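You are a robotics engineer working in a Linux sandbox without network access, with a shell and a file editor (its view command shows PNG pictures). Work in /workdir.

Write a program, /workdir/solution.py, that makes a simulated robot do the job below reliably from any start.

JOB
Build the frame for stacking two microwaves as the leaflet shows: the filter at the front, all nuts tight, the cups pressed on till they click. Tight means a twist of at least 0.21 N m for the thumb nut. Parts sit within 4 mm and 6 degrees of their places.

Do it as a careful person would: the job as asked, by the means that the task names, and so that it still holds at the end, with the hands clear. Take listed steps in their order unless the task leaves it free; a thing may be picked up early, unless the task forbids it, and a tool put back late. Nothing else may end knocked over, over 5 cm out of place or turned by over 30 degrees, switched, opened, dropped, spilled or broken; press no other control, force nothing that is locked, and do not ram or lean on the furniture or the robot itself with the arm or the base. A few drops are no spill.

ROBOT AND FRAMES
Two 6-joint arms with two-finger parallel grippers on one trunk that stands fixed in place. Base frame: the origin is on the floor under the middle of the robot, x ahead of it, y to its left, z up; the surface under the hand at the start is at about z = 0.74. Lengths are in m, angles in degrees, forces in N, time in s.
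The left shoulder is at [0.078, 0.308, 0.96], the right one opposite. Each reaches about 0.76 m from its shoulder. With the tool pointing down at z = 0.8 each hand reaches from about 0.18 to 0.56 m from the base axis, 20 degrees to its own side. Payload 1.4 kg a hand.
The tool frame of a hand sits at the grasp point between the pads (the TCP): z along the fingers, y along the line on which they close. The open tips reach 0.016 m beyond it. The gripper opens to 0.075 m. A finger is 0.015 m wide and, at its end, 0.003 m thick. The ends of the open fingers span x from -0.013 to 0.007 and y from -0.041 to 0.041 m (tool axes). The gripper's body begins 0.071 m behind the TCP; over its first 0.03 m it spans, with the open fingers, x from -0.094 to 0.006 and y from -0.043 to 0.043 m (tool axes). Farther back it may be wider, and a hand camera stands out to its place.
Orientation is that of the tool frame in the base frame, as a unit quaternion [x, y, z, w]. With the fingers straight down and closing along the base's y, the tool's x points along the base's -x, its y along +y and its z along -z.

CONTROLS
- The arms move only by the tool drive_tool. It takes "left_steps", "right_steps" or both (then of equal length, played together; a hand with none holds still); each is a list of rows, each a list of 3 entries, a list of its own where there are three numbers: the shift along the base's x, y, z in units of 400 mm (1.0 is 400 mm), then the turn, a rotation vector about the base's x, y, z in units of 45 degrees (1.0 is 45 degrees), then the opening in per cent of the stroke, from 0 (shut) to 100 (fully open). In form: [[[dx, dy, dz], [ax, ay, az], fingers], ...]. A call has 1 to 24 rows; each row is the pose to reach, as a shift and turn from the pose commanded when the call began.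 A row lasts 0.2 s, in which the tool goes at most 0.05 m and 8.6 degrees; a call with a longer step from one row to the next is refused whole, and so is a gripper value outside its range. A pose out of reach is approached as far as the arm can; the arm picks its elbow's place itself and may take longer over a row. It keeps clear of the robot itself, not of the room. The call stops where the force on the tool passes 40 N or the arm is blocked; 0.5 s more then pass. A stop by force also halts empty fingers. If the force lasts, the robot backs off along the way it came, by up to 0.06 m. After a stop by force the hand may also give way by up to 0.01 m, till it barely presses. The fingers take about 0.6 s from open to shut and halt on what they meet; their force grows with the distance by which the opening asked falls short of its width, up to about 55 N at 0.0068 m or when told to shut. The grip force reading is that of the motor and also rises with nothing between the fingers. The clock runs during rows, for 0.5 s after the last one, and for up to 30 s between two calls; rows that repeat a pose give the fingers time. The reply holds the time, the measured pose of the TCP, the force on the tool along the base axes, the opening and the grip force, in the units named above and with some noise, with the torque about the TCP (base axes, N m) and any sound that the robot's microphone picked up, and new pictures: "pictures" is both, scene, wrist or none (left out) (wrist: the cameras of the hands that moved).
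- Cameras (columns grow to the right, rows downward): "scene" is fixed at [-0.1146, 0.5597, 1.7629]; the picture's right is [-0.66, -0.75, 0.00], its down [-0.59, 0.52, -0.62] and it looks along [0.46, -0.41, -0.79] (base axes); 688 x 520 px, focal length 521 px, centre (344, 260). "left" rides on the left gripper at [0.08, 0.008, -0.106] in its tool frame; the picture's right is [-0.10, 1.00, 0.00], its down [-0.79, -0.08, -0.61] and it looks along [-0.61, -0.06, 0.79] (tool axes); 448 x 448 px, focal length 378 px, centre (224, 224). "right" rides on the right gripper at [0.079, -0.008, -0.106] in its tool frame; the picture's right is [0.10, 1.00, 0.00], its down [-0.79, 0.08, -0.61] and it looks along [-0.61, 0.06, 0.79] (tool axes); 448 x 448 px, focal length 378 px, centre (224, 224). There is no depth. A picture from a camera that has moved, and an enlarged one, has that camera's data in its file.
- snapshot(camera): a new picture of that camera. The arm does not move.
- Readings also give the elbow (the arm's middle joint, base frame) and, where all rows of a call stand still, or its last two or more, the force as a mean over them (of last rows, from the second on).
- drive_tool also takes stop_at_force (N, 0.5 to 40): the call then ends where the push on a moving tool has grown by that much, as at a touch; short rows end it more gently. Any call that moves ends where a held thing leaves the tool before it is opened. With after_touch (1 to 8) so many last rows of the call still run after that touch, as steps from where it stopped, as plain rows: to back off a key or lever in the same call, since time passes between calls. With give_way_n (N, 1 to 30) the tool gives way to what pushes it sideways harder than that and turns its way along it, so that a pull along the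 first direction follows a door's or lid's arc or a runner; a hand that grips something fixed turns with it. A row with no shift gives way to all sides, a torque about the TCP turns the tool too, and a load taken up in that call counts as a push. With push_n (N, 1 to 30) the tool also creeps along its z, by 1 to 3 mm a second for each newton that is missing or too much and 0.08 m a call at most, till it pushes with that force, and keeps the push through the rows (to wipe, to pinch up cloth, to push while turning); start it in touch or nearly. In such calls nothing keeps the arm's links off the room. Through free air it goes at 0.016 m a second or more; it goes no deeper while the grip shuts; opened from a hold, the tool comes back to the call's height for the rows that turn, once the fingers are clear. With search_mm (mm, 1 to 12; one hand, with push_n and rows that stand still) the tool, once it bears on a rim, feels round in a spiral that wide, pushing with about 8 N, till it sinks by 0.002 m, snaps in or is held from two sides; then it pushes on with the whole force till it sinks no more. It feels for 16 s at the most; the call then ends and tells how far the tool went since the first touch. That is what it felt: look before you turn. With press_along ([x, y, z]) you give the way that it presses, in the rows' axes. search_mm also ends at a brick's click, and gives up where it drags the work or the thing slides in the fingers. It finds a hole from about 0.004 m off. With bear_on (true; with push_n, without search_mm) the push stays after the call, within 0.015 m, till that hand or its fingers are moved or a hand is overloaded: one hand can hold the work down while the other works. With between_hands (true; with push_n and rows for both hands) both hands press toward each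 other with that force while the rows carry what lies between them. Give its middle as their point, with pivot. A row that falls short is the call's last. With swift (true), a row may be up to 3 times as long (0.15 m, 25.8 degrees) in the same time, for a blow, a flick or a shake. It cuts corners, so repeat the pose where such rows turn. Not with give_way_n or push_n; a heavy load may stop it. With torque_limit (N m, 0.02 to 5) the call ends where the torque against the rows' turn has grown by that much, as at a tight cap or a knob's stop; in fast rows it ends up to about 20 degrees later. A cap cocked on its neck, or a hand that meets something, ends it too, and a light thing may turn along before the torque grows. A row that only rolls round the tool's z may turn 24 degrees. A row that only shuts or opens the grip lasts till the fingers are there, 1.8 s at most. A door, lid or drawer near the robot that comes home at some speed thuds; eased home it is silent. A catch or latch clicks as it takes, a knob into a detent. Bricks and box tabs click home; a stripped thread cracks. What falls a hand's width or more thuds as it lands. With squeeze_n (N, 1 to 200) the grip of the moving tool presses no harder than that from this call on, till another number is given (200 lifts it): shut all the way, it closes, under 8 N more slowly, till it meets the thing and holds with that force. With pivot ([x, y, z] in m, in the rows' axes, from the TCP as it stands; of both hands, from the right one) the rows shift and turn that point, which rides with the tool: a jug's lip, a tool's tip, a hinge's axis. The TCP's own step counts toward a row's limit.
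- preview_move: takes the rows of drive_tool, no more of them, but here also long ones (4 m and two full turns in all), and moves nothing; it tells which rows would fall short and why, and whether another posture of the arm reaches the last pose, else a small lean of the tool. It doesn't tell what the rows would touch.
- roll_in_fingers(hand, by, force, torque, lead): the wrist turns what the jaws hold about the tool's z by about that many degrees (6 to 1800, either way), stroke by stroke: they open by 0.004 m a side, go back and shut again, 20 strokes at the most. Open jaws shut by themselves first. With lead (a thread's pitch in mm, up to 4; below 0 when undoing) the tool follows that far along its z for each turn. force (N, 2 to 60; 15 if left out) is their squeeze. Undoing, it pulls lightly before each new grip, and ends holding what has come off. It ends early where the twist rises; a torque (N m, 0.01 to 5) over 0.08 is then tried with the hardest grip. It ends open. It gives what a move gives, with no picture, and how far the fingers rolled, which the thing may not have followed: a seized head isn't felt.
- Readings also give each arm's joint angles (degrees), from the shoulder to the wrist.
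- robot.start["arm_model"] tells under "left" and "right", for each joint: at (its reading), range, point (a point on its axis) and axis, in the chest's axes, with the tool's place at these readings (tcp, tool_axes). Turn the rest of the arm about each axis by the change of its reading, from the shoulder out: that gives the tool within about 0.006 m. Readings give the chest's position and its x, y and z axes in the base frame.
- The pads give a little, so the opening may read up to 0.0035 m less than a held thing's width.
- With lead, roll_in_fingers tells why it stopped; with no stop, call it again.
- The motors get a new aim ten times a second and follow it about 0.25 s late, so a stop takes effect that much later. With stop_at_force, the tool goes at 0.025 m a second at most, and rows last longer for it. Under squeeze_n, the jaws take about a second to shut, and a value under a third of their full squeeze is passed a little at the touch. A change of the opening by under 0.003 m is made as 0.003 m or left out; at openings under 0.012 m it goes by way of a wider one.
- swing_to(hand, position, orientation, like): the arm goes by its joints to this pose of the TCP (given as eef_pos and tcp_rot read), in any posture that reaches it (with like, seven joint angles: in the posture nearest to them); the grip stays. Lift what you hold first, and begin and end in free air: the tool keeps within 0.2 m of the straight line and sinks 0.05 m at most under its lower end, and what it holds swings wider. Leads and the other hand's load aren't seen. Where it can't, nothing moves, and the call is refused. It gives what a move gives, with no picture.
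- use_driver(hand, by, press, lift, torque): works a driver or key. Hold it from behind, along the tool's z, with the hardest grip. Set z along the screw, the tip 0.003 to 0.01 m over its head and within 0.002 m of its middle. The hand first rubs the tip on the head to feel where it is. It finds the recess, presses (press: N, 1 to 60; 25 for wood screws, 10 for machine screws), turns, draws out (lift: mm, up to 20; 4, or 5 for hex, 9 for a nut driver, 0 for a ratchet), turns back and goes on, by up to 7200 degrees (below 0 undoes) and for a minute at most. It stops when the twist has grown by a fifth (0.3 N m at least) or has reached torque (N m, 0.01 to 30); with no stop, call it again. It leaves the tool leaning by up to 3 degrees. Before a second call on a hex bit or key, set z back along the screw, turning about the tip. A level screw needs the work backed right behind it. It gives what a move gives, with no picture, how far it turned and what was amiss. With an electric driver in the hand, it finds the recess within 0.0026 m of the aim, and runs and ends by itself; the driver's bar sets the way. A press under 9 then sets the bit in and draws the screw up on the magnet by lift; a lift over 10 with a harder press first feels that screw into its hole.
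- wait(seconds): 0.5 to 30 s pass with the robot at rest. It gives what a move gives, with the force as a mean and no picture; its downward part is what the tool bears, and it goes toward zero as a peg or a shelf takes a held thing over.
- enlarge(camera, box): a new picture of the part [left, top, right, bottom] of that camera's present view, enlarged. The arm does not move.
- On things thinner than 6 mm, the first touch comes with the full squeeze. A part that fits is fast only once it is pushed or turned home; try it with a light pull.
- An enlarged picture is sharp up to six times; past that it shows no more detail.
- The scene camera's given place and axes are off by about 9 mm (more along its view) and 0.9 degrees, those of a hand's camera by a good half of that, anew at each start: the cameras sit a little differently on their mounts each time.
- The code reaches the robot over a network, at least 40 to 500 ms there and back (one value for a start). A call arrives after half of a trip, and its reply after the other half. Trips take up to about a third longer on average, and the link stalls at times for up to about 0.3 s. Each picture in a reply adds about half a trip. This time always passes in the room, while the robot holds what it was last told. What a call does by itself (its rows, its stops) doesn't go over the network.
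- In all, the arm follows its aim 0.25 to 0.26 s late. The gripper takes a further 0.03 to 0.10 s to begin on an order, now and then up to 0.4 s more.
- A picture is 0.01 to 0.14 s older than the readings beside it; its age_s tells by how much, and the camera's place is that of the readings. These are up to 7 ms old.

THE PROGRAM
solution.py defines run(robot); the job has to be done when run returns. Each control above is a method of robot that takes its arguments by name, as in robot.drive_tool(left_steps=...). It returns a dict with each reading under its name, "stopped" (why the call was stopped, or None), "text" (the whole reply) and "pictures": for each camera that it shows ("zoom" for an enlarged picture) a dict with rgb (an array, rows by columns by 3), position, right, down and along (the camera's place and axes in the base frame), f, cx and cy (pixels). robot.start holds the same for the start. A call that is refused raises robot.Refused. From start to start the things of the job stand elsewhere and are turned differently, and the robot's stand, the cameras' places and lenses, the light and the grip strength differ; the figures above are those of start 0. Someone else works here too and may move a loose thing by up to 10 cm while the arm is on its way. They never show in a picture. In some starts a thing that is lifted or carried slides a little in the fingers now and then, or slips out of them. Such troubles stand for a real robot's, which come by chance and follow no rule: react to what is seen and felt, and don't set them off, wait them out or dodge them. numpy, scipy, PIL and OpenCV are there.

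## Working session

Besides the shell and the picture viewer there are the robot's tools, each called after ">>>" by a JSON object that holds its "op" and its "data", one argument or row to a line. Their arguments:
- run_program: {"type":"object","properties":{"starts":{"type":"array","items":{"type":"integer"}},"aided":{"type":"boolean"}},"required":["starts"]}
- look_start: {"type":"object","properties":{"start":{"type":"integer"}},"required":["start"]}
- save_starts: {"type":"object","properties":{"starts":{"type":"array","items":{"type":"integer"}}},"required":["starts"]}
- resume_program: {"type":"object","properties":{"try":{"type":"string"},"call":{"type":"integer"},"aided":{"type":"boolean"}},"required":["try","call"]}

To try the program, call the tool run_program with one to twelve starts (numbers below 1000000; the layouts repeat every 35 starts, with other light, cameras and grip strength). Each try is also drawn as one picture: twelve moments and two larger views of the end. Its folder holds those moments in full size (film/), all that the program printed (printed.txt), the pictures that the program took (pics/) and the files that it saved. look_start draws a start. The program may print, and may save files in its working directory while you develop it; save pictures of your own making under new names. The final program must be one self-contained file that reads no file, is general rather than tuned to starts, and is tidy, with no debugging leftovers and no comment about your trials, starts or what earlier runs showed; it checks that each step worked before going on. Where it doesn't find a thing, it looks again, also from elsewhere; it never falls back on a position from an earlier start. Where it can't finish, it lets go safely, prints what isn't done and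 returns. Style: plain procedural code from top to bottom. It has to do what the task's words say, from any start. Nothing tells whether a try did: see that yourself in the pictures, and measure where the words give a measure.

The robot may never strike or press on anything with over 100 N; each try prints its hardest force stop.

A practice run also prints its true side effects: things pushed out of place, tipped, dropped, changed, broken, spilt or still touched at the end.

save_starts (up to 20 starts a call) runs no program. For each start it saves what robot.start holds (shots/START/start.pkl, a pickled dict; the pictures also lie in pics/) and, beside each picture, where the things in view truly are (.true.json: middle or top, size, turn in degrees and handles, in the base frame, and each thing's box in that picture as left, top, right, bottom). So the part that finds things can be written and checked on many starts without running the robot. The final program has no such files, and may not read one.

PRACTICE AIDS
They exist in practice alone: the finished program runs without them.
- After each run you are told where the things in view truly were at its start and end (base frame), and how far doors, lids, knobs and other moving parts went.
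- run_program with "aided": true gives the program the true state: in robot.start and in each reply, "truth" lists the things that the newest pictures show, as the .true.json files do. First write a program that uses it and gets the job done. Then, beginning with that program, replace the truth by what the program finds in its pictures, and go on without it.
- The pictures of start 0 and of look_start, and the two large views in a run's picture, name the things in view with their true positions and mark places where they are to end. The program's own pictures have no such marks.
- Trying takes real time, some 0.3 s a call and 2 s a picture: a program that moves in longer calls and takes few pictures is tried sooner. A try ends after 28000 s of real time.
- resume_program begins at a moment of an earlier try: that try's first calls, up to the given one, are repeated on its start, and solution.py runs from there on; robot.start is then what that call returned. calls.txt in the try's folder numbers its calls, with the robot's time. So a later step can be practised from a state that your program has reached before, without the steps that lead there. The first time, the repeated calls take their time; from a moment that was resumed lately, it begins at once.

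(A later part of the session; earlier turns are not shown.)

```bash
cd /workdir; cat src/00* src/10_geometry.py src/20_shapes.py src/30_filter.py 2>/dev/null
```

```text
"""Builds the stacking frame for two microwaves with two soft arms.

One Kalman filter holds the errors of both arms and cameras and the pose of
every part. Edge models of the parts, fitted to the pictures, feed it.
Lengths are in metres, joint angles in degrees, poses are 4 x 4 matrices.
"""
import math

import cv2
import numpy as np
from scipy.ndimage import gaussian_filter1d
from scipy.spatial import ConvexHull
from scipy.spatial.transform import Rotation

MM = 0.001
DEG = math.pi / 180
TABLE = 0.74
SIDE = {'left': 1, 'right': -1}
OTHER = {'left': 'right', 'right': 'left'}
RANDOM = np.random.default_rng(1)


# ---------------------------------------------------------------- poses

def shift(x=0.0, y=0.0, z=0.0):
    pose = np.eye(4)
    pose[:3, 3] = x, y, z
    return pose


def turn(axis, degrees):
    i, j = (axis + 1) % 3, (axis + 2) % 3
    pose = np.eye(4)
    pose[i, i] = pose[j, j] = math.cos(degrees * DEG)
    pose[j, i] = math.sin(degrees * DEG)
    pose[i, j] = -pose[j, i]
    return pose


def twist(six):
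    """The pose that a shift and a rotation vector stand for."""
    pose = shift(*six[:3])
    pose[:3, :3] = cv2.Rodrigues(np.array(six[3:], float))[0]
    return pose


def untwist(pose):
    return np.r_[pose[:3, 3], Rotation.from_matrix(pose[:3, :3]).as_rotvec()]


def inverse(pose):
    back = np.eye(4)
    back[:3, :3] = pose[:3, :3].T
    back[:3, 3] = -pose[:3, :3].T @ pose[:3, 3]
    return back


def adjoint(pose):
    """Carries a small twist from a pose's own axes into its parent's."""
    out = np.zeros((6, 6))
    out[:3, :3] = out[3:, 3:] = pose[:3, :3]
    out[:3, 3:] = np.cross(pose[:3, 3], pose[:3, :3].T).T
    return out


def moved(pose, points):
    return np.asarray(points, float) @ pose[:3, :3].T + pose[:3, 3]


def between(a, b, share):
    step = untwist(inverse(a) @ b)
    return a @ twist(step * share)


def angle_between(a, b):
    cosine = (np.sum(a[:3, :3] * b[:3, :3]) - 1) / 2
    return math.acos(min(1.0, max(-1.0, cosine))) / DEG


def spread(x, y, z, about_x, about_y, about_z):
    """A covariance from deviations in millimetres and degrees."""
    return np.diag(np.array([x * MM, y * MM, z * MM,
                             about_x * DEG, about_y * DEG, about_z * DEG]) ** 2)


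DOWN = turn(1, 180)


def pointing(yaw=0.0, tilt=0.0, side=0.0):
    """The tool turned by yaw, its fingers tilted forward and sideways from straight down."""
    return turn(2, yaw) @ turn(0, side) @ turn(1, -tilt) @ DOWN


# ---------------------------------------------------------------- arm kinematics

LOW = np.array([-148.0, -88, 19, -88, 2, -118])
HIGH = np.array([173.0, 118, 175, 88, 178, 118])
USABLE_LOW = LOW + (0, 0, 16, 0, 0, 0)  # the elbow does not really straighten as far as it reads
JOINT_AXIS = (2, 1, 1, 1, 0, 2)
FLANGE = shift(-0.044, 0, -0.1663) @ DOWN


def arm_frames(hand, q):
    """The frame behind each of the six joints, then the tool's."""
    s = SIDE[hand]
    frames = [shift(0.06, 0.3 * s, 0.96) @ turn(2, -s * q[0])]
    frames.append(frames[-1] @ shift(0.02) @ turn(1, q[1]))
    frames.append(frames[-1] @ shift(z=0.264) @ turn(1, q[2] - 90))
    frames.append(frames[-1] @ shift(0.245, 0, 0.06) @ turn(1, q[3] - 90))
    frames.append(frames[-1] @ shift(z=-0.074) @ turn(0, s * (q[4] - 90)))
    frames.append(frames[-1] @ turn(2, s * q[5]))
    frames.append(frames[-1] @ FLANGE)
    return np.array(frames)


def joint_twists(hand, frames):
    """One column for each joint: the twist about the origin for a radian of it."""
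    s = SIDE[hand]
    axes = frames[range(6), :3, JOINT_AXIS] * np.array([-s, 1, 1, 1, s, s])[:, None]
    return np.c_[np.cross(frames[:6, :3, 3], axes), axes].T


def arm_joints(hand, tool):
    """The joint angles for a tool pose, or None out of reach."""
    s = SIDE[hand]
    wrist = tool[:3, 3] - 0.044 * tool[:3, 0] - 0.1663 * tool[:3, 2] - [0.06, 0.3 * s, 0.96]
    swing = math.atan2(wrist[1], wrist[0]) / DEG
    local = turn(2, -swing) @ tool
    pitch = math.atan2(local[0, 2], -local[2, 2])
    side = math.asin(min(1.0, max(-1.0, local[1, 2]))) / DEG
    out = math.hypot(wrist[0], wrist[1]) - 0.02 - 0.074 * math.sin(pitch)
    up = wrist[2] + 0.074 * math.cos(pitch)
    upper, fore = 0.264, math.hypot(0.245, 0.06)
    cosine = (out ** 2 + up ** 2 - upper ** 2 - fore ** 2) / (2 * upper * fore)
    if abs(cosine) > 1:
        return None
    bend = math.acos(cosine)
    shoulder = math.atan2(out, up) - math.atan2(fore * math.sin(bend), upper + fore * cosine)
    elbow = bend + math.atan2(0.06, 0.245)
    rest = turn(0, -side) @ turn(1, pitch / DEG) @ local @ DOWN
    return np.array([-s * swing, shoulder / DEG, elbow / DEG, 180 - (pitch + shoulder + elbow) / DEG,
                     90 + s * side, s * math.atan2(rest[1, 0], rest[0, 0]) / DEG])


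def weight_torques(hand, q, load=None):
    """What the arm's weight, and a load (mass, place in the tool frame), do to each joint."""
    frames = arm_frames(hand, q)
    at = frames[:, :3, 3]
    masses = [(1, 1.3, (at[1] + at[2]) / 2), (2, 0.9, (at[2] + at[3]) / 2),
              (3, 0.45, (at[3] + at[4]) / 2), (4, 0.35, at[4]),
              (5, 0.8, moved(frames[6], (-0.044, 0, -0.1)))]
    if load:
        masses.append((5, load[0], moved(frames[6], load[1])))
    wrenches = np.zeros((6, 6))
    for last, mass, place in masses:
        wrenches[:last + 1] += 9.81 * mass * np.array([0, 0, -1, -place[1], place[0], 0])
    return np.sum(wrenches * joint_twists(hand, frames).T, axis=1)


# ---------------------------------------------------------------- shapes, in millimetres

def block(x, y, z):
    return np.array([(a, b, c) for a in x for b in y for c in z], float)


def ring(x, y, z, radius, count=48):
    angles = np.linspace(0, 2 * math.pi, count + 1)
    return np.c_[x + radius * np.cos(angles), y + radius * np.sin(angles), np.full(count + 1, z)]


def drum(x, y, z, radius):
    return np.vstack([ring(x, y, end, radius, 12)[:-1] for end in z])


def outline(corners):
    return [np.array([a, b], float) for a, b in zip(corners, list(corners[1:]) + [corners[0]])]


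def rectangle(x, y, z):
    return outline([(x[0], y[0], z), (x[1], y[0], z), (x[1], y[1], z), (x[0], y[1], z)])


def uprights(corners, z):
    return [np.array([(x, y, z[0]), (x, y, z[1])], float) for x, y in corners]


def block_edges(x, y, z):
    return rectangle(x, y, z[0]) + rectangle(x, y, z[1]) + uprights([(a, b) for a in x for b in y], z)


def hull_planes(points):
    """Rows (normal, offset) that are negative inside the points' hull, in metres."""
    return np.unique(np.round(ConvexHull(np.asarray(points) * MM).equations, 6), axis=0)


def filling(corners, step):
    """Balls (x, y, z, radius) that roughly fill the box round some corners, in metres."""
    low, high = corners.min(axis=0), corners.max(axis=0)
    radius = min((high - low).min() / 2, step / 2)
    axes = [np.linspace(a + radius, b - radius, int(math.ceil((b - a - 2 * radius) / step)) + 1)
            for a, b in zip(low, high)]
    return np.array([(*centre, radius) for centre in block(*axes)]) * MM


def shape(solids, edges=(), rounds=(), mass=0.0):
    """Convex solids for hiding and touching, sampled edges, and upright cylinders for their outlines."""
    points, tangents, groups = [np.zeros((0, 3))], [np.zeros((0, 3))], []
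    for group, line in enumerate(edges):
        for a, b in zip(line[:-1], line[1:]):
            length = np.linalg.norm(b - a)
            count = int(math.ceil(length / (0.7 if length < 60 else 1.5)))
            points.append(a + (b - a) * (np.arange(count)[:, None] + 0.5) / count)
            tangents.append(np.tile((b - a) / length, (count, 1)))
            groups += [group] * count
    corners = np.vstack(solids)
    return dict(points=np.vstack(points) * MM, tangents=np.vstack(tangents), groups=np.array(groups, int),
                rounds=np.array(rounds, float) * MM, solids=[hull_planes(solid) for solid in solids],
                corners=corners * MM, size=np.ptp(corners, axis=0).max() * MM, mass=mass,
                balls=np.vstack([filling(solid, 12) for solid in solids]))


STUDS = [(x, y) for x in (-130, 130) for y in (-230, 230)]


def plate_shape():
    solids = [block((-160, 160), (-260, 260), (0, 3))]
    edges = rectangle((-159.7, 159.7), (-259.7, 259.7), 2.7) + rectangle((-110, -70), (-70, 70), 3.4)
    for x, y in STUDS:
        boss = (x - 9.5, x + 9.5), (y - 9.5, y + 9.5), (3, 11)
        solids += [block(*boss), drum(x, y, (3, 83), 4)]
        edges += [ring(x, y, 82.8, 3.45, 16)]
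    return shape(solids, edges, [(x, y, 14, 81, 3.9) for x, y in STUDS])


def pillar_shape():
    edges = []
    for quarter in range(4):
        face = []
        for z in (-25, 25):
            face += [np.array(pair, float) for pair in (
                [(20, -20, z), (20, -3.3, z)], [(20, 3.3, z), (20, 20, z)], [(10.55, -10.55, z), (10.55, 10.55, z)])]
        face += uprights([(20, 20)], (-25, 25)) + uprights([(20, -2.25), (20, 2.25)], (-21, 21))
        edges += [moved(turn(2, 90 * quarter), line) for line in face]
    return shape([block((-20, 20), (-20, 20), (-25, 25))], edges, mass=0.05)


def panel_shape(length, mass, slots=()):
    sides = (-length / 2, length / 2), (-1.5, 1.5), (-24, 24)
    edges = block_edges(*sides)
    for x in slots:
        for y in sides[1]:
            edges += outline([(x - 4, y, -14.75), (x + 4, y, -14.75), (x + 4, y, 14.75), (x - 4, y, 14.75)])
    return shape([block(*sides)], edges, mass=mass)


def rail_shape():
    sides = (-205, 232.5), (-22.5, 22.5), (-5, 5)
    edges = block_edges(*sides) + rectangle((213.25, 220.25), (-10.75, 10.75), 5)
    edges += [ring(x, 0, 5, 4.95, 24) for x in (-130, 130)] + [ring(x, 0, 12, 4.0, 24) for x in (-180, 180)]
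    return shape([block(*sides)] + [drum(x, 0, (5, 12), 4.5) for x in (-180, 180)], edges, mass=0.45)


def nut_shape():
    edges = [ring(0, 0, 7.25, 14), ring(0, 0, 7.25, 4.35), ring(0, 0, -2.75, 14.2), ring(0, 0, -7.25, 8),
             ring(0, 0, -7.25, 4.35)]
    return shape([drum(0, 0, (-2.75, 7.25), 14.3), drum(0, 0, (-7.25, -2.75), 8)], edges,
                 [(0, 0, -2.5, 7, 14.4)], mass=0.02)


def cup_shape():
    edges = [ring(0, 0, -9, 20), ring(0, 0, 9, 20), ring(0, 0, 9, 17.45)]
    return shape([drum(0, 0, (-9, 9), 20)], edges, [(0, 0, -9, 9, 20)], mass=0.02)


def stop_shape():
    body, tongue = ((-7, 7), (-18, 18), (-15.5, 24.5)), ((-2.75, 2.75), (-9.5, 9.5), (-24.5, -15.5))
    rounded = (-6.6, 6.6), (-17.6, 17.6), (-15.1, 24.1)
    return shape([block(*rounded), block(*tongue)], block_edges(*rounded) + block_edges(*tongue), mass=0.02)


PANELS = ('short vent', 'long vent', 'filter')
SHAPE = {
    'plate': plate_shape(), 'pillar': pillar_shape(), 'rail': rail_shape(), 'filter': panel_shape(430, 0.07),
    'short vent': panel_shape(230, 0.15, range(-80, 81, 20)), 'long vent': panel_shape(430, 0.28, range(-180, 181, 20)),
    'nut': nut_shape(), 'cup': cup_shape(), 'stop': stop_shape(),
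}

# A finger's cross-sections in the tool frame: z, x from, x to, thickness.
FINGER = np.array([(16, -7, 5, 3), (0, -20, 5, 6), (-22, -40, 4, 11), (-38, -60, 3, 19), (-57, -97, 2, 27)], float)
FINGER_SOLIDS = {s: [hull_planes(np.vstack([block((a, b), (0, s * thick), (z,)) for z, a, b, thick in FINGER[i:i + 2]]))
                     for i in range(len(FINGER) - 1)] for s in (1, -1)}
TOOL_BLOCKS = [block((-97, 2), (-46, 46), (-85, -57)), block((-75, -13), (-31, 31), (-200, -85)),
               block((-142, -75), (-31, 31), (-215, -140)), block((70, 101), (-20, 20), (-135, -106)),
               block((-15, 75), (-16, 16), (-160, -128))]
LINK_BLOCKS = {1: block((-40, 40), (-45, 45), (-35, 300)), 2: block((-35, 280), (-42, 42), (-30, 98)),
               3: block((-35, 35), (-35, 35), (-100, 30))}
ROBOT_BLOCKS = [block((-400, 158), (-425, 425), (798, 848)), block((-60, 60), (-80, 80), (848, 1400))] + [
    block((10, 115), (y - 50, y + 50), (848, 1000)) for y in (-300, 300)]


def finger_balls():
    balls = []
    for z in (14.5, 10, 5, 0, -6, -13, -21, -30, -40, -50):
        a, b, thick = (np.interp(-z, -FINGER[:, 0], FINGER[:, i]) for i in (1, 2, 3))
        for x in np.linspace(a + thick / 2, b - thick / 2, int((b - a) / max(thick, 5)) + 1):
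            balls.append((x, thick / 2, z, thick / 2))
    return np.array(balls) * MM


FINGER_BALLS = finger_balls()
TOOL_BALLS = np.vstack([filling(corners, 26) for corners in TOOL_BLOCKS]) + (0, 0, 0, 0.004)
LINK_BALLS = {link: filling(corners, 80) for link, corners in LINK_BLOCKS.items()}
TOOL_SOLIDS = [hull_planes(corners) for corners in TOOL_BLOCKS]
LINK_SOLIDS = {link: hull_planes(corners) for link, corners in LINK_BLOCKS.items()}
ROBOT_SOLIDS = [hull_planes(corners) for corners in ROBOT_BLOCKS]
TABLE_SOLID = hull_planes(block((100, 1200), (-1000, 1000), (600, 740)))
LEAFLET_SOLID = hull_planes(np.vstack([block((290, 500), (-330, 330), (0,)), block((400, 500), (-330, 330), (320,))]))


def placed(planes, pose, grow=0.0):
    planes = planes @ inverse(pose)
    planes[:, 3] -= grow
    return planes


def arm_solids(hand, grow=0.0):
    frames = true_frames(hand, true_joints(hand))
    solids = [placed(planes, frames[link], grow) for link, planes in LINK_SOLIDS.items()]
    solids += [placed(planes, frames[6], grow) for planes in TOOL_SOLIDS]
    for s, pieces in FINGER_SOLIDS.items():
        solids += [placed(planes, frames[6] @ shift(y=s * ARM[hand]['opening'] / 2), grow) for planes in pieces]
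    return solids


def body_solids(name, grow=0.0):
    pose = where(name)
    return [placed(planes, pose, grow) for planes in SHAPE[BODY[name]['kind']]['solids']]


def things():
    return [name for name, body in BODY.items() if body['kind']]


def bundle(solids):
    """All planes in one array, with the row at which each solid begins."""
    return np.vstack(solids), np.cumsum([0] + [len(planes) for planes in solids[:-1]])


# ---------------------------------------------------------------- the filter

SIZE = 248
BODY = {}    # name: kind, parent, pose in the parent's frame, columns in the filter
ARM = {}     # hand: readings, command, error terms, what it holds
FILTER = {}  # covariance, free columns
ARM_TERMS = np.r_[[0.0] * 6, 0.045, 0.1, 0.3, 0.9, 0.16, -0.1, 0.56, [0.0] * 6]
ARM_TERMS_SPREAD = np.r_[[2.5] * 6, 0.03, 0.06, 0.25, 0.4, 0.08, 0.08, 0.15, [0.04] * 6]
POSTURE = ('q', 'rounding', 'swung')
WANDER = np.array([0.03, 0.03, 0.04, 0.05, 0.05, 0.07])


def put_body(name, kind, parent, pose, cov):
    """Enters a body, or enters it anew, knowing nothing of it but this."""
    columns = BODY[name]['columns'] if name in BODY else FILTER['free'].pop()
    BODY[name] = dict(kind=kind, parent=parent, pose=pose, columns=columns)
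    FILTER['cov'][columns] = FILTER['cov'][:, columns] = 0
    FILTER['cov'][columns, columns] = cov


def forget(name):
    FILTER['free'].append(BODY.pop(name)['columns'])


def loosen(name, cov):
    columns = BODY[name]['columns']
    FILTER['cov'][columns, columns] += cov


def weight_of(hand):
    held = ARM[hand]['held']
    return held and (SHAPE[BODY[held]['kind']]['mass'] * ARM[hand]['share'], BODY[held]['pose'][:3, 3])


def error_terms(hand, q):
    """How zero offsets, flex, backlash, the shortfall of a stretched arm and wander add to the joint readings."""
    torques, each = weight_torques(hand, q, weight_of(hand)), np.eye(6)
    backlash = np.c_[each[3] * math.tanh(torques[3] / 0.3), each[0] * ARM[hand]['swung']]
    shortfall = np.array([0, -0.488, 1, -0.512, 0, 0]) / math.tan(np.clip(q[2] - 13.8, 17, 90) * DEG) ** 2
    return np.c_[each, np.diag(torques)[:, 1:5], backlash, shortfall, each]


def joint_errors(hand, q):
    return error_terms(hand, q) @ ARM[hand]['terms']


def true_joints(hand):
    return ARM[hand]['q'] + joint_errors(hand, ARM[hand]['q'])


def true_frames(hand, q):
    return BODY[hand + ' base']['pose'] @ arm_frames(hand, q)


def locate(name):
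    """A body's or hand's pose in the room, and its twist's derivative by the filter's state."""
    if name is None:
        return np.eye(4), np.zeros((6, SIZE))
    if name in SIDE:
        arm = ARM[name]
        terms = error_terms(name, arm['q'])
        frames = true_frames(name, arm['q'] + terms @ arm['terms'])
        slope = locate(name + ' base')[1]
        slope[:, arm['columns']] = joint_twists(name, frames) @ terms * DEG
        return frames[6] @ arm['rounding'], slope
    pose, slope = locate(BODY[name]['parent'])
    pose = pose @ BODY[name]['pose']
    slope[:, BODY[name]['columns']] = adjoint(pose)
    return pose, slope


def where(name):
    if name is None or name in SIDE:
        return locate(name)[0]
    return where(BODY[name]['parent']) @ BODY[name]['pose']


def relative(name, frame):
    """A body's pose in another's frame, with the derivative of its twist in its own axes."""
    pose, slope = locate(name)
    base, base_slope = locate(frame)
    return inverse(base) @ pose, adjoint(inverse(pose)) @ (slope - base_slope)


def doubt(name, frame):
    slope = relative(name, frame)[1]
    return slope @ FILTER['cov'] @ slope.T


def correct(change):
    for body in BODY.values():
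        body['pose'] = body['pose'] @ twist(change[body['columns']])
    for arm in ARM.values():
        arm['terms'] = arm['terms'] + change[arm['columns']]


def fuse(name, frame, measured, information, pull=0.0):
    """Takes in a measured pose of one body in another's frame."""
    pose, slope = relative(name, frame)
    cross = FILTER['cov'] @ slope.T
    gain = cross @ np.linalg.inv(np.eye(6) + 1.002 * information @ slope @ cross)
    cov = FILTER['cov'] - gain @ information @ cross.T
    FILTER['cov'] = (cov + cov.T) / 2
    correct(gain @ (pull + information @ untwist(inverse(pose) @ measured)))


def adjust(prior, sightings):
    """Solves for the state from a prior (covariance, poses, arm terms) and all plate sightings at once."""
    cov, poses, terms = prior
    now = {hand: {key: arm[key] for key in POSTURE} for hand, arm in ARM.items()}
    for _ in range(3):
        normal, gradient, back = np.zeros((SIZE, SIZE)), np.zeros(SIZE), np.zeros(SIZE)
        for name, pose in poses.items():
            back[BODY[name]['columns']] = untwist(inverse(BODY[name]['pose']) @ pose)
        for hand, arm in ARM.items():
            back[arm['columns']] = terms[hand] - arm['terms']
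        for hand, posture, fit in sightings:
            ARM[hand].update(posture)
            pose, slope = relative('plate', hand + ' camera')
            wander = slope[:, ARM[hand]['columns']][:, -6:] * WANDER
            slope[:, ARM[hand]['columns']][:, -6:] = 0
            blur = np.linalg.inv(np.eye(6) + fit['information'] @ wander @ wander.T)
            normal += slope.T @ blur @ fit['information'] @ slope
            gradient += slope.T @ blur @ (fit['pull'] + fit['information'] @ untwist(inverse(pose) @ fit['pose']))
        blend = np.linalg.inv(np.eye(SIZE) + cov @ normal)
        correct(blend @ (cov @ gradient + back))
    FILTER['cov'] = (blend @ cov + cov @ blend.T) / 2
    for hand, posture in now.items():
        ARM[hand].update(posture)


def assume(name, frame, pose, cov):
    """Takes in that a body has about this pose in another's frame."""
    fuse(name, frame, pose, np.linalg.inv(cov))


def attach(name, parent):
    """Lets a body ride with another from now on."""
    pose, slope = relative(name, parent)
    step = np.eye(SIZE)
    step[BODY[name]['columns']] = slope
    FILTER['cov'] = step @ FILTER['cov'] @ step.T
    BODY[name].update(parent=parent, pose=pose)


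def take_readings(reply):
    """Notes where the arms are; their wander is forgotten as the joints move on."""
    for hand, arm in ARM.items():
        q = np.array(reply[hand + '_joint angles'], float)[[0, 1, 3, 4, 5, 6]]
        read = shift(*reply[hand + '_eef_pos'])
        read[:3, :3] = Rotation.from_quat(reply[hand + '_tcp_rot']).as_matrix()
        travel = q - arm.get('q', q)
        keep = np.exp(-np.linalg.norm(travel) / 40 - 0.05 * (np.abs(travel).max() > 0.15))
        wander = slice(arm['columns'].stop - 6, arm['columns'].stop)
        FILTER['cov'][wander] *= keep
        FILTER['cov'][:, wander] *= keep
        FILTER['cov'][wander, wander] += np.diag(WANDER ** 2 * (1 - keep ** 2))
        arm['terms'][-6:] *= keep
        arm.update(q=q, read=read, rounding=inverse(arm_frames(hand, q)[6]) @ read,
                   swung=float(np.clip(arm['swung'] + travel[0] / 0.14, -1, 1)),
                   opening=reply[hand + '_opening'], squeeze=reply[hand + '_gripper_force'],
                   force=np.array(reply[hand + '_contact_force'], float), twist=reply[hand + '_wrist_torque'][2])


def camera_pose(picture):
    pose = shift(*picture['position'])
    axes = np.array([picture['right'], picture['down'], picture['along']], float).T
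    pose[:3, :3] = Rotation.from_matrix(axes).as_matrix()
    return pose


def start_filter(start):
    for table in (BODY, ARM, FILTER):
        table.clear()
    count = len(ARM_TERMS)
    FILTER.update(cov=np.zeros((SIZE, SIZE)), free=[slice(i - 6, i) for i in range(SIZE, 2 * count, -6)])
    for hand, columns in zip(SIDE, (slice(0, count), slice(count, 2 * count))):
        FILTER['cov'][columns, columns] = np.diag(ARM_TERMS_SPREAD ** 2)
        ARM[hand] = dict(columns=columns, terms=ARM_TERMS.copy(), held=None, share=1.0, swung=0.0, grip=100.0)
        foot = shift(0.06, 0.3 * SIDE[hand], 0.96)
        to_foot = adjoint(foot)
        put_body(hand + ' base', None, None, foot @ turn(1, -0.9) @ inverse(foot),
                 to_foot @ spread(3, 3, 5, 0.5, 0.4, 0.3) @ to_foot.T)
    take_readings(start)
    for hand, arm in ARM.items():
        mount = inverse(arm['read']) @ camera_pose(start['pictures'][hand])
        put_body(hand + ' camera', None, hand, mount, spread(3, 3, 7, 0.6, 0.6, 0.6))
        arm.update(command=arm['read'], synced=False, margin=0.008)
```

```bash
cd /workdir; cat src/50_motion.py src/60_survey.py
```

```text
# ---------------------------------------------------------------- moving the arms

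FRICTION = np.array([0.3, 0.6, 0.5, 0.35, 0.35, 0.3])  # by how much each joint trails its command
STIFFNESS = np.array([80, 80, 80, 10, 10, 10]) * DEG
LEVER = np.array([0.5, 0.5, 0.4, 0.28, 0.22, 0.15]) * DEG
OWN_BODY = bundle(ROBOT_SOLIDS)
UP = np.array([0, 0, 1.0])
SOUNDS = []
MISSED = {}  # kind: where a part was when it fell, or where it was looked for in vain


class Setback(Exception):
    """A step did not work out."""


def lost(name, how):
    """Gives up a part that is not where it should be; the setback to raise."""
    kind = BODY[name]['kind']
    MISSED[kind] = where(name)
    if BODY[name]['parent'] in SIDE:
        ARM[BODY[name]['parent']]['held'] = None
    forget(name)
    return Setback('a %s %s' % (kind, how))


def call(robot, control, **arguments):
    try:
        reply = getattr(robot, control)(**arguments)
    except robot.Refused as refusal:
        raise Setback('%s was refused: %s' % (control, refusal))
    if 'left_eef_pos' in reply:
        take_readings(reply)
    SOUNDS.extend(line for line in reply['text'].splitlines() if line.startswith('heard'))
    dbg_call(control, arguments, reply)  #dbg
    return reply


def snapshot(robot, camera):
    """A picture with fresh readings, taken at rest."""
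    call(robot, 'wait', seconds=0.5)
    return make_view(call(robot, 'snapshot', camera=camera)['pictures'][camera], camera + ' camera')


def send(robot, hand, poses, hold=0, **options):
    """Plays commanded tool poses, with the hand's present grip."""
    arm, poses = ARM[hand], list(poses) + [poses[-1]] * hold
    for first in range(0, len(poses), 24):
        before, some = arm['command'], poses[first:first + 24]
        options[hand + '_steps'] = [[((pose[:3, 3] - before[:3, 3]) / 0.4).tolist(),
                                     (untwist(pose @ inverse(before))[3:] / (45 * DEG)).tolist(), arm['grip']] for pose in some]
        reply = call(robot, 'drive_tool', pictures='none', **options)
        arm['command'] = some[-1]
        if reply['stopped'] or 'out of reach' in reply['text']:
            arm.update(command=arm['read'], synced=False)
            break
    if arm['held'] and (arm['opening'] < 1.2 * MM or 'left the tool' in (reply['stopped'] or '')):
        raise lost(arm['held'], 'slipped out of the fingers')
    return reply


def synchronise(robot, hand):
    """Makes the commanded pose known again after a stop; the tool must be in free air."""
    arm = ARM[hand]
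    if not arm['synced']:
        arm['synced'] = True
        call(robot, 'swing_to', hand=hand, position=arm['command'][:3, 3].tolist(),
             orientation=Rotation.from_matrix(arm['command'][:3, :3]).as_quat().tolist())


def solve(hand, tool):
    """True joint angles for a tool pose in the room, or None."""
    return arm_joints(hand, inverse(BODY[hand + ' base']['pose']) @ tool)


def as_read(hand, q):
    read = q
    for _ in range(4):
        read = q - joint_errors(hand, read)
    return read


def joint_room(hand, q):
    """Degrees left to the nearest joint limit."""
    if q is None:
        return -99.0
    q = q - ARM[hand]['terms'][:6]
    return min((q - USABLE_LOW).min(), (HIGH - q).min())


def fixtures(hand, ignore=(), floor=0.04):
    """The solids that a hand must keep clear of; the floor stands for all that may lie on the table unseen."""
    solids = [placed(TABLE_SOLID, shift(z=floor)), placed(LEAFLET_SOLID, where('plate'))] + ROBOT_SOLIDS
    for name in things():
        if name not in ignore and BODY[name]['parent'] != hand:
            solids += body_solids(name)
    return solids


def obstacles(hand):
    return bundle(fixtures(hand) + arm_solids(OTHER[hand]))


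def tool_balls(opening, load=None):
    """Balls that fill the gripper, and the load (kind, pose in the tool frame) if there is one."""
    finger = FINGER_BALLS + (0, opening / 2, 0, 0)
    racks = [(x, s * (opening / 2 + 0.015), -0.066, 0.012) for x in (-0.085, -0.05, -0.012) for s in (1, -1)]
    balls = [finger, finger * (1, -1, 1, 1), racks, TOOL_BALLS]
    if load:
        own = SHAPE[load[0]]['balls']
        balls.append(np.c_[moved(load[1], own[:, :3]), own[:, 3]])
    return np.vstack(balls)


def load_of(hand):
    held = ARM[hand]['held']
    return held and (BODY[held]['kind'], BODY[held]['pose'])


def gap(scene, centres, radii):
    planes, starts = scene
    depths = np.maximum.reduceat(planes[:, :3] @ centres.T + planes[:, 3:], starts, axis=0)
    return (depths.min(axis=0) - radii).min()


def clearance(hand, q, scene, balls):
    """The room round an arm, or what is left of the margin that its controller keeps from the robot's body."""
    frames = true_frames(hand, q)
    parts = [(frames[6], balls), (frames[2], LINK_BALLS[2]), (frames[3], LINK_BALLS[3])]
    room = gap(scene, np.vstack([moved(frame, own[:, :3]) for frame, own in parts]),
               np.concatenate([own[:, 3] for _, own in parts]))
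    if frames[6, 0, 3] > 0.38 or room < 0:
        return room
    read = arm_frames(hand, q - joint_errors(hand, q))[6]
    return min(room, gap(OWN_BODY, moved(read, balls[:, :3]), balls[:, 3]) - ARM[hand]['margin'])


def travel(a, b):
    """Roughly how far some part of the arm goes between two postures, in metres."""
    return np.linalg.norm((b - a) * LEVER)


def plan(hand, goal, margin=0.025):
    """Postures by way of which the arm gets to the goal with room to spare, or None."""
    scene, balls = obstacles(hand), tool_balls(ARM[hand]['opening'], load_of(hand))
    start = true_joints(hand)
    ends = [(q, clearance(hand, q, scene, balls) - MM) for q in (start, goal)]

    def free(a, b):
        for share in RANDOM.permutation(np.linspace(0, 1, int(travel(a, b) / 0.015) + 2)):
            q = a + (b - a) * share
            if clearance(hand, q, scene, balls) < min([margin] + [room + 0.1 * travel(q, end) for end, room in ends]):
                return False
        return True

    if free(start, goal):
        return [goal]
    for scatter in (6, 12, 20, 35):
        ways = []
        for _ in range(60):
            offset = (RANDOM.normal(size=6) * (0.5, 0.7, 0.7, 1, 0.5, 0.5) - (0, 0.7, 0.3, 0, 0, 0)) * scatter
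            shares = RANDOM.uniform(0, 1, 1) if RANDOM.random() < 0.4 else RANDOM.uniform(0, 0.2, 2) * (1, -1) + (0, 1)
            ways.append([start] + [np.clip(start + (goal - start) * share + offset, USABLE_LOW + 5, HIGH - 5)
                                   for share in shares] + [goal])
        for way in sorted(ways, key=lambda way: sum(map(travel, way[:-1], way[1:]))):
            if all(map(free, way[:-1], way[1:])):
                return way[1:]
    return None


def rows_to(hand, before, after, pace):
    """Commanded poses from one commanded posture to another, at a share of the top speed."""
    count = 1
    while True:
        poses = [arm_frames(hand, before + (after - before) * i / count)[6] for i in range(count + 1)]
        worst = max(max(np.linalg.norm(a[:3, 3] - b[:3, 3]) / 0.048, angle_between(a, b) / 8.3)
                    for a, b in zip(poses[:-1], poses[1:])) / pace
        if worst <= 1:
            return poses[1:]
        count = int(math.ceil(count * worst))


def sag(hand, q):
    """What has to be added to the joints' commands to bear the load."""
    return (weight_torques(hand, q) - weight_torques(hand, q, weight_of(hand))) / STIFFNESS


def commands(hand, postures, pace):
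    """Commanded poses that lead the arm through true postures, ahead of it by what its joints trail."""
    arm = ARM[hand]
    postures = [as_read(hand, q) for q in [solve(hand, where(hand))] + postures]
    before, poses = arm_joints(hand, arm['command']), []
    ahead, turned = before - postures[0] - sag(hand, postures[0]), postures[0]
    for q in postures[1:]:
        moving = np.abs(q - turned) * LEVER > 0.15 * MM
        ahead = np.where(moving, np.sign(q - turned) * FRICTION, ahead)
        turned = np.where(moving, q, turned)
        after = np.clip(q + ahead + sag(hand, q), LOW, HIGH)
        poses += rows_to(hand, before, after, pace)
        before = after
    return poses


def go(robot, hand, q):
    way, load = plan(hand, q), load_of(hand)
    if way:
        synchronise(robot, hand)
        reply = send(robot, hand, commands(hand, way, 0.4 if load and load[0] not in COLOUR else 1.0), 1)
        if reply['stopped']:
            raise Setback('the %s arm was stopped on its way' % hand)
    return bool(way)


def line(hand, goal, step):
    """True postures along the straight way to a tool pose."""
    start = where(hand)
    count = int(max(np.linalg.norm(goal[:3, 3] - start[:3, 3]), angle_between(start, goal) * 0.004) / step) + 1
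    postures = [solve(hand, between(start, goal, (i + 1) / count)) for i in range(count)]
    if min(joint_room(hand, q) for q in postures) < -2:
        raise Setback('a pose is out of reach')
    return postures


def glide(robot, hand, goal, step=0.02, hold=1, **options):
    return send(robot, hand, commands(hand, line(hand, goal, step), 1.0), hold, **options)


def miss(hand, goal, points):
    """How far some points of the tool are from where the goal has them."""
    return moved(where(hand), points) - moved(goal, points)


def nudge(robot, hand, steps, hold=1, **options):
    """Moves the command by some shifts, each counted from where it is now."""
    return send(robot, hand, [shift(*step) @ ARM[hand]['command'] for step in steps], hold, **options)


def hover(robot, hand, goal, points, near, tries=6, back=UP):
    """Brings some points of the tool to their goals, coming the same way each time so that friction acts alike."""
    arm = ARM[hand]
    centre = moved(goal, np.mean(points, axis=0))
    for _ in range(tries):
        off = miss(hand, goal, points)
        dbg_hover(hand, goal, off)  #dbg
        if np.linalg.norm(off * (1, 1, 0.3), axis=1).max() < near and angle_between(where(hand), goal) < 1.5:
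            return True
        error = untwist(shift(*-centre) @ where(hand) @ inverse(goal) @ shift(*centre))
        gain = 0.9 if np.abs(off).max() > 5 * MM else np.array([0.65, 0.65, 0.45, 0.5, 0.5, 0.5])
        aim = shift(*centre) @ twist(-gain * error) @ shift(*-centre) @ arm['command']
        way = [shift(*back * away * MM) @ aim for away in (5, 10, 15, 15, 12, 9, 6, 4, 2, 0)]
        send(robot, hand, [between(arm['command'], way[0], 0.5)] + way[1:], 1)
    return False


def press(robot, hand, point, force, pace=0.3):
    """Sets the joints' commands off their readings so that a point of the tool bears on something with a force."""
    arm = ARM[hand]
    frames = true_frames(hand, true_joints(hand))
    torques = np.r_[force, np.cross(moved(frames[6], point), force)] @ joint_twists(hand, frames)
    before = arm_joints(hand, arm['command'])
    after = np.clip(arm_joints(hand, arm['read']) + torques / STIFFNESS + sag(hand, arm['q']), LOW, HIGH)
    return send(robot, hand, rows_to(hand, before, after, min(pace, travel(before, after) * 8 + 0.01)), 1)


def relax(robot, hand):
    """Takes the push out of an arm that touches something."""
    press(robot, hand, (0, 0, 0), np.zeros(3))


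def set_grip(robot, hand, opening, hold=3, **options):
    ARM[hand]['grip'] = float(np.clip(opening / 0.075 * 100, 0, 100))
    return send(robot, hand, [ARM[hand]['command']], hold, **options)


def viewing_pose(hand, target, distance, attitude):
    """The tool pose with this attitude that shows the target above the fingers in the picture."""
    ray = np.array([0, -0.2, 1]) / math.hypot(0.2, 1)
    offset = moved(attitude @ BODY[hand + ' camera']['pose'], ray * distance)
    return shift(*(np.array(target) - offset)) @ attitude


def look(robot, hand, target, distance, yaw, tilt, side=0.0, name=None):
    """A picture of a point, from the reachable place with a clear view that is most like the one asked for."""
    scene, balls = obstacles(hand), tool_balls(ARM[hand]['opening'], load_of(hand))
    screens = ROBOT_SOLIDS + arm_solids(OTHER[hand]) + [
        planes for other in things() if other not in (name, ARM[hand]['held']) for planes in body_solids(other)]
    changes = block(range(-120, 121, 15), range(-48, 49, 8), (0, -0.15, 0.15, 0.3, 0.6, 1.0))
    for more_yaw, more_tilt, farther in changes[np.argsort(np.sum((changes / (30, 12, 0.15)) ** 2, axis=1))]:
        tool = viewing_pose(hand, target, distance * (1 + farther), pointing(yaw + more_yaw, tilt + more_tilt, side))
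        q = solve(hand, tool)
        if joint_room(hand, q) < 4 or clearance(hand, q, scene, balls) < 0.025:
            continue
        eye = (tool @ BODY[hand + ' camera']['pose'])[:3, 3]
        if not hidden(eye, np.array([target], float), screens, 0.025)[0] and go(robot, hand, q):
            return snapshot(robot, hand)
    return None


# ---------------------------------------------------------------- finding the plate and calibrating

PARK = np.array([-35.0, -15, 95, 75, 90, 0])
# Point of the plate, distance, yaw, tilt and sideways tilt of the left hand's views of it.
PLATE_VIEWS = [((-0.09, 0.03), 0.36, -50, -10, 0), ((-0.1, 0.17), 0.27, -10, -20, 0), ((-0.1, 0.15), 0.3, -100, -15, 0),
               ((0.1, 0.18), 0.3, -50, 0, 0), ((0.12, 0.2), 0.28, 15, 15, 0), ((0.1, 0.2), 0.3, -10, 0, 25),
               ((-0.09, 0.17), 0.27, 45, -10, 0), ((0.0, 0.15), 0.33, -20, 0, -25), ((-0.1, -0.12), 0.33, -75, 20, 0)]


def park(robot, hand):
    if travel(true_joints(hand), PARK) > 0.05:
        go(robot, hand, PARK)


def label_in(view):
    """The plate's pose in the room as its red label gives it, or None."""
    mask = cv2.morphologyEx(np.uint8(colour_mask(view, 'red')), cv2.MORPH_CLOSE, np.ones((9, 9), np.uint8))
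    for contour in cv2.findContours(mask, cv2.RETR_EXTERNAL, cv2.CHAIN_APPROX_NONE)[0]:
        points = on_level(view, contour[:, 0] + 0.5, TABLE + 3 * MM)
        (x, y), (narrow, wide), angle = cv2.minAreaRect(np.float32(points[:, :2]))
        if narrow > wide:
            narrow, wide, angle = wide, narrow, angle + 90
        if 0.03 < narrow < 0.055 and 0.115 < wide < 0.17:
            return shift(x, y, TABLE) @ turn(2, (angle + 90) % 180 - 90) @ shift(0.09)
    return None


def calibrate(robot):
    """Finds the plate, and the errors of both arms and cameras from views of it."""
    put_body('plate', 'plate', None, shift(0.43, 0, TABLE), spread(80, 80, 0.01, 0.001, 0.001, 10))
    prior = (FILTER['cov'].copy(), {name: body['pose'] for name, body in BODY.items()},
             {hand: arm['terms'].copy() for hand, arm in ARM.items()})
    sightings = []

    def note(hand, fit):
        sightings.append((hand, {key: ARM[hand][key] for key in POSTURE}, fit))
        adjust(prior, sightings)

    for hand, s in SIDE.items():
        park(robot, OTHER[hand])
        for x, y in ((0.34, 0), (0.3, 0.12), (0.3, -0.12), (0.42, 0.1), (0.42, -0.1)):
            target = moved(where('plate'), (-0.09, 0, 0)) if sightings else (x, y, TABLE)
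            view = look(robot, hand, target, 0.36, -50 * s, -10)
            pose = view and label_in(view)
            if pose is not None:
                label = adjoint(shift(-0.09))
                note(hand, dict(pose=inverse(where(view['camera'])) @ pose, pull=np.zeros(6),
                                information=np.linalg.inv(label @ spread(4, 4, 15, 30, 30, 2.5) @ label.T)))
                break
        if not sightings:
            raise Setback('the plate is not to be seen')
        seen = 0
        for number, ((x, y), distance, yaw, tilt, side) in enumerate(PLATE_VIEWS * 2):
            if number:
                view = look(robot, hand, moved(where('plate'), (x, s * y, 0.01)), distance, s * yaw, tilt, s * side)
            fit = view and match(view, 'plate')
            dbg_sight(view, 'plate', fit, fit and fit['support'] > 0.78)  #dbg
            if fit and fit['support'] > 0.78:
                note(hand, fit)
                seen += 1
            if seen >= 7 and number >= len(PLATE_VIEWS) - 1:
                break
        if seen < 4:
            raise Setback('the %s hand cannot make out the plate' % hand)


# ---------------------------------------------------------------- looking over the table

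# Point beside the plate, yaw and tilt of the left hand's views of its side of the table.
TABLE_VIEWS = [((-0.2, 0.38), 25, -20), ((-0.2, 0.62), 40, -20), ((0.02, 0.62), 30, -20), ((0.0, 0.4), 80, 0),
               ((0.22, 0.52), 15, -10), ((0.22, 0.28), 0, -10), ((0.22, 0.1), -15, 0), ((-0.22, 0.1), -100, -10)]
# Where to begin the search for a long part: its place beside the plate, and the reach of the search.
LONG_PARTS = {'rail': (shift(0, 0.32), (0.22, 0.08, 25)), 'short vent': (shift(0, 0.075), (0.08, 0.02, 6)),
              'long vent': (shift(0.23) @ turn(2, 90), (0.2, 0.08, 25)),
              'filter': (shift(-0.22) @ turn(2, 90), (0.2, 0.08, 25))}


def views_of_table(robot, hand, scatter=0.0):
    """Pictures of one side of the table, one after the other, from places that scatter by so much."""
    s = SIDE[hand]
    park(robot, OTHER[hand])
    for (x, y), yaw, tilt in TABLE_VIEWS:
        dx, dy, more_yaw = RANDOM.normal(0, (1, 1, 400)) * scatter
        view = look(robot, hand, moved(where('plate'), (x + dx, s * y + dy, 0)), 0.42, s * yaw + more_yaw, tilt)
        if view:
            review(view)
            yield view


def enter_long(evidence, kind, near, reach, rests):
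    """Enters the long part of this kind that the evidence shows near a place; gives its name or None."""
    near = shift(near[0, 3], near[1, 3], TABLE) @ turn(2, math.atan2(near[1, 0], near[0, 0]) / DEG)
    score, pose = max((long_guess(evidence, kind, rest, near, reach) for rest in rests), key=lambda guess: guess[0])
    dbg_log('long', kind, score, None if pose is None else pose[:3, 3])  #dbg
    if score < 0.08:
        return None
    name = new_name(kind)
    put_body(name, kind, None, pose, spread(6, 3, 3, 2, 0.7, 1))
    return name


def survey(robot):
    """Finds the parts that lie round the plate."""
    evidence = [evidence_in(view) for hand in ('right', 'left') for view in views_of_table(robot, hand)]
    for s in (1, -1):
        place, reach = LONG_PARTS['rail']
        rail = enter_long(evidence, 'rail', where('plate') @ shift(y=s * place[1, 3]), reach, RESTS['rail'][:1])
        if rail:
            place, reach = LONG_PARTS['short vent']
            enter_long(evidence, 'short vent', where(rail) @ shift(y=s * place[1, 3]), reach, PANEL_RESTS[:1])
    for kind in ('long vent', 'filter'):
        place, reach = LONG_PARTS[kind]
        enter_long(evidence, kind, where('plate') @ place, reach, PANEL_RESTS[:1])


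def look_from_shoulder(robot, hand, point, distance, name=None, more_yaw=0.0):
    """A picture of a point from the side on which the hand's shoulder lies."""
    x, y = point[0] - 0.06, point[1] - 0.3 * SIDE[hand]
    tilt = float(np.clip((math.hypot(x, y) - 0.5) * 100, -20, 20))
    return look(robot, hand, point, distance, math.atan2(y, x) / DEG + more_yaw, tilt, name=name)


def search_long(robot, kind, near, reach):
    """Looks for a long part round a place from several sides; gives its name or None."""
    evidence = []
    for hand in SIDE:
        if SIDE[hand] * near[1, 3] > -0.2:
            park(robot, OTHER[hand])
            for along, more_yaw in ((-0.3, -30), (0.3, 30), (0, 0)):
                point = moved(near, (along * SHAPE[kind]['size'], 0, 0))
                view = look_from_shoulder(robot, hand, (*point[:2], TABLE), 0.42, more_yaw=more_yaw)
                if view:
                    evidence.append(evidence_in(view))
    return enter_long(evidence, kind, near, reach, RESTS[kind])
```

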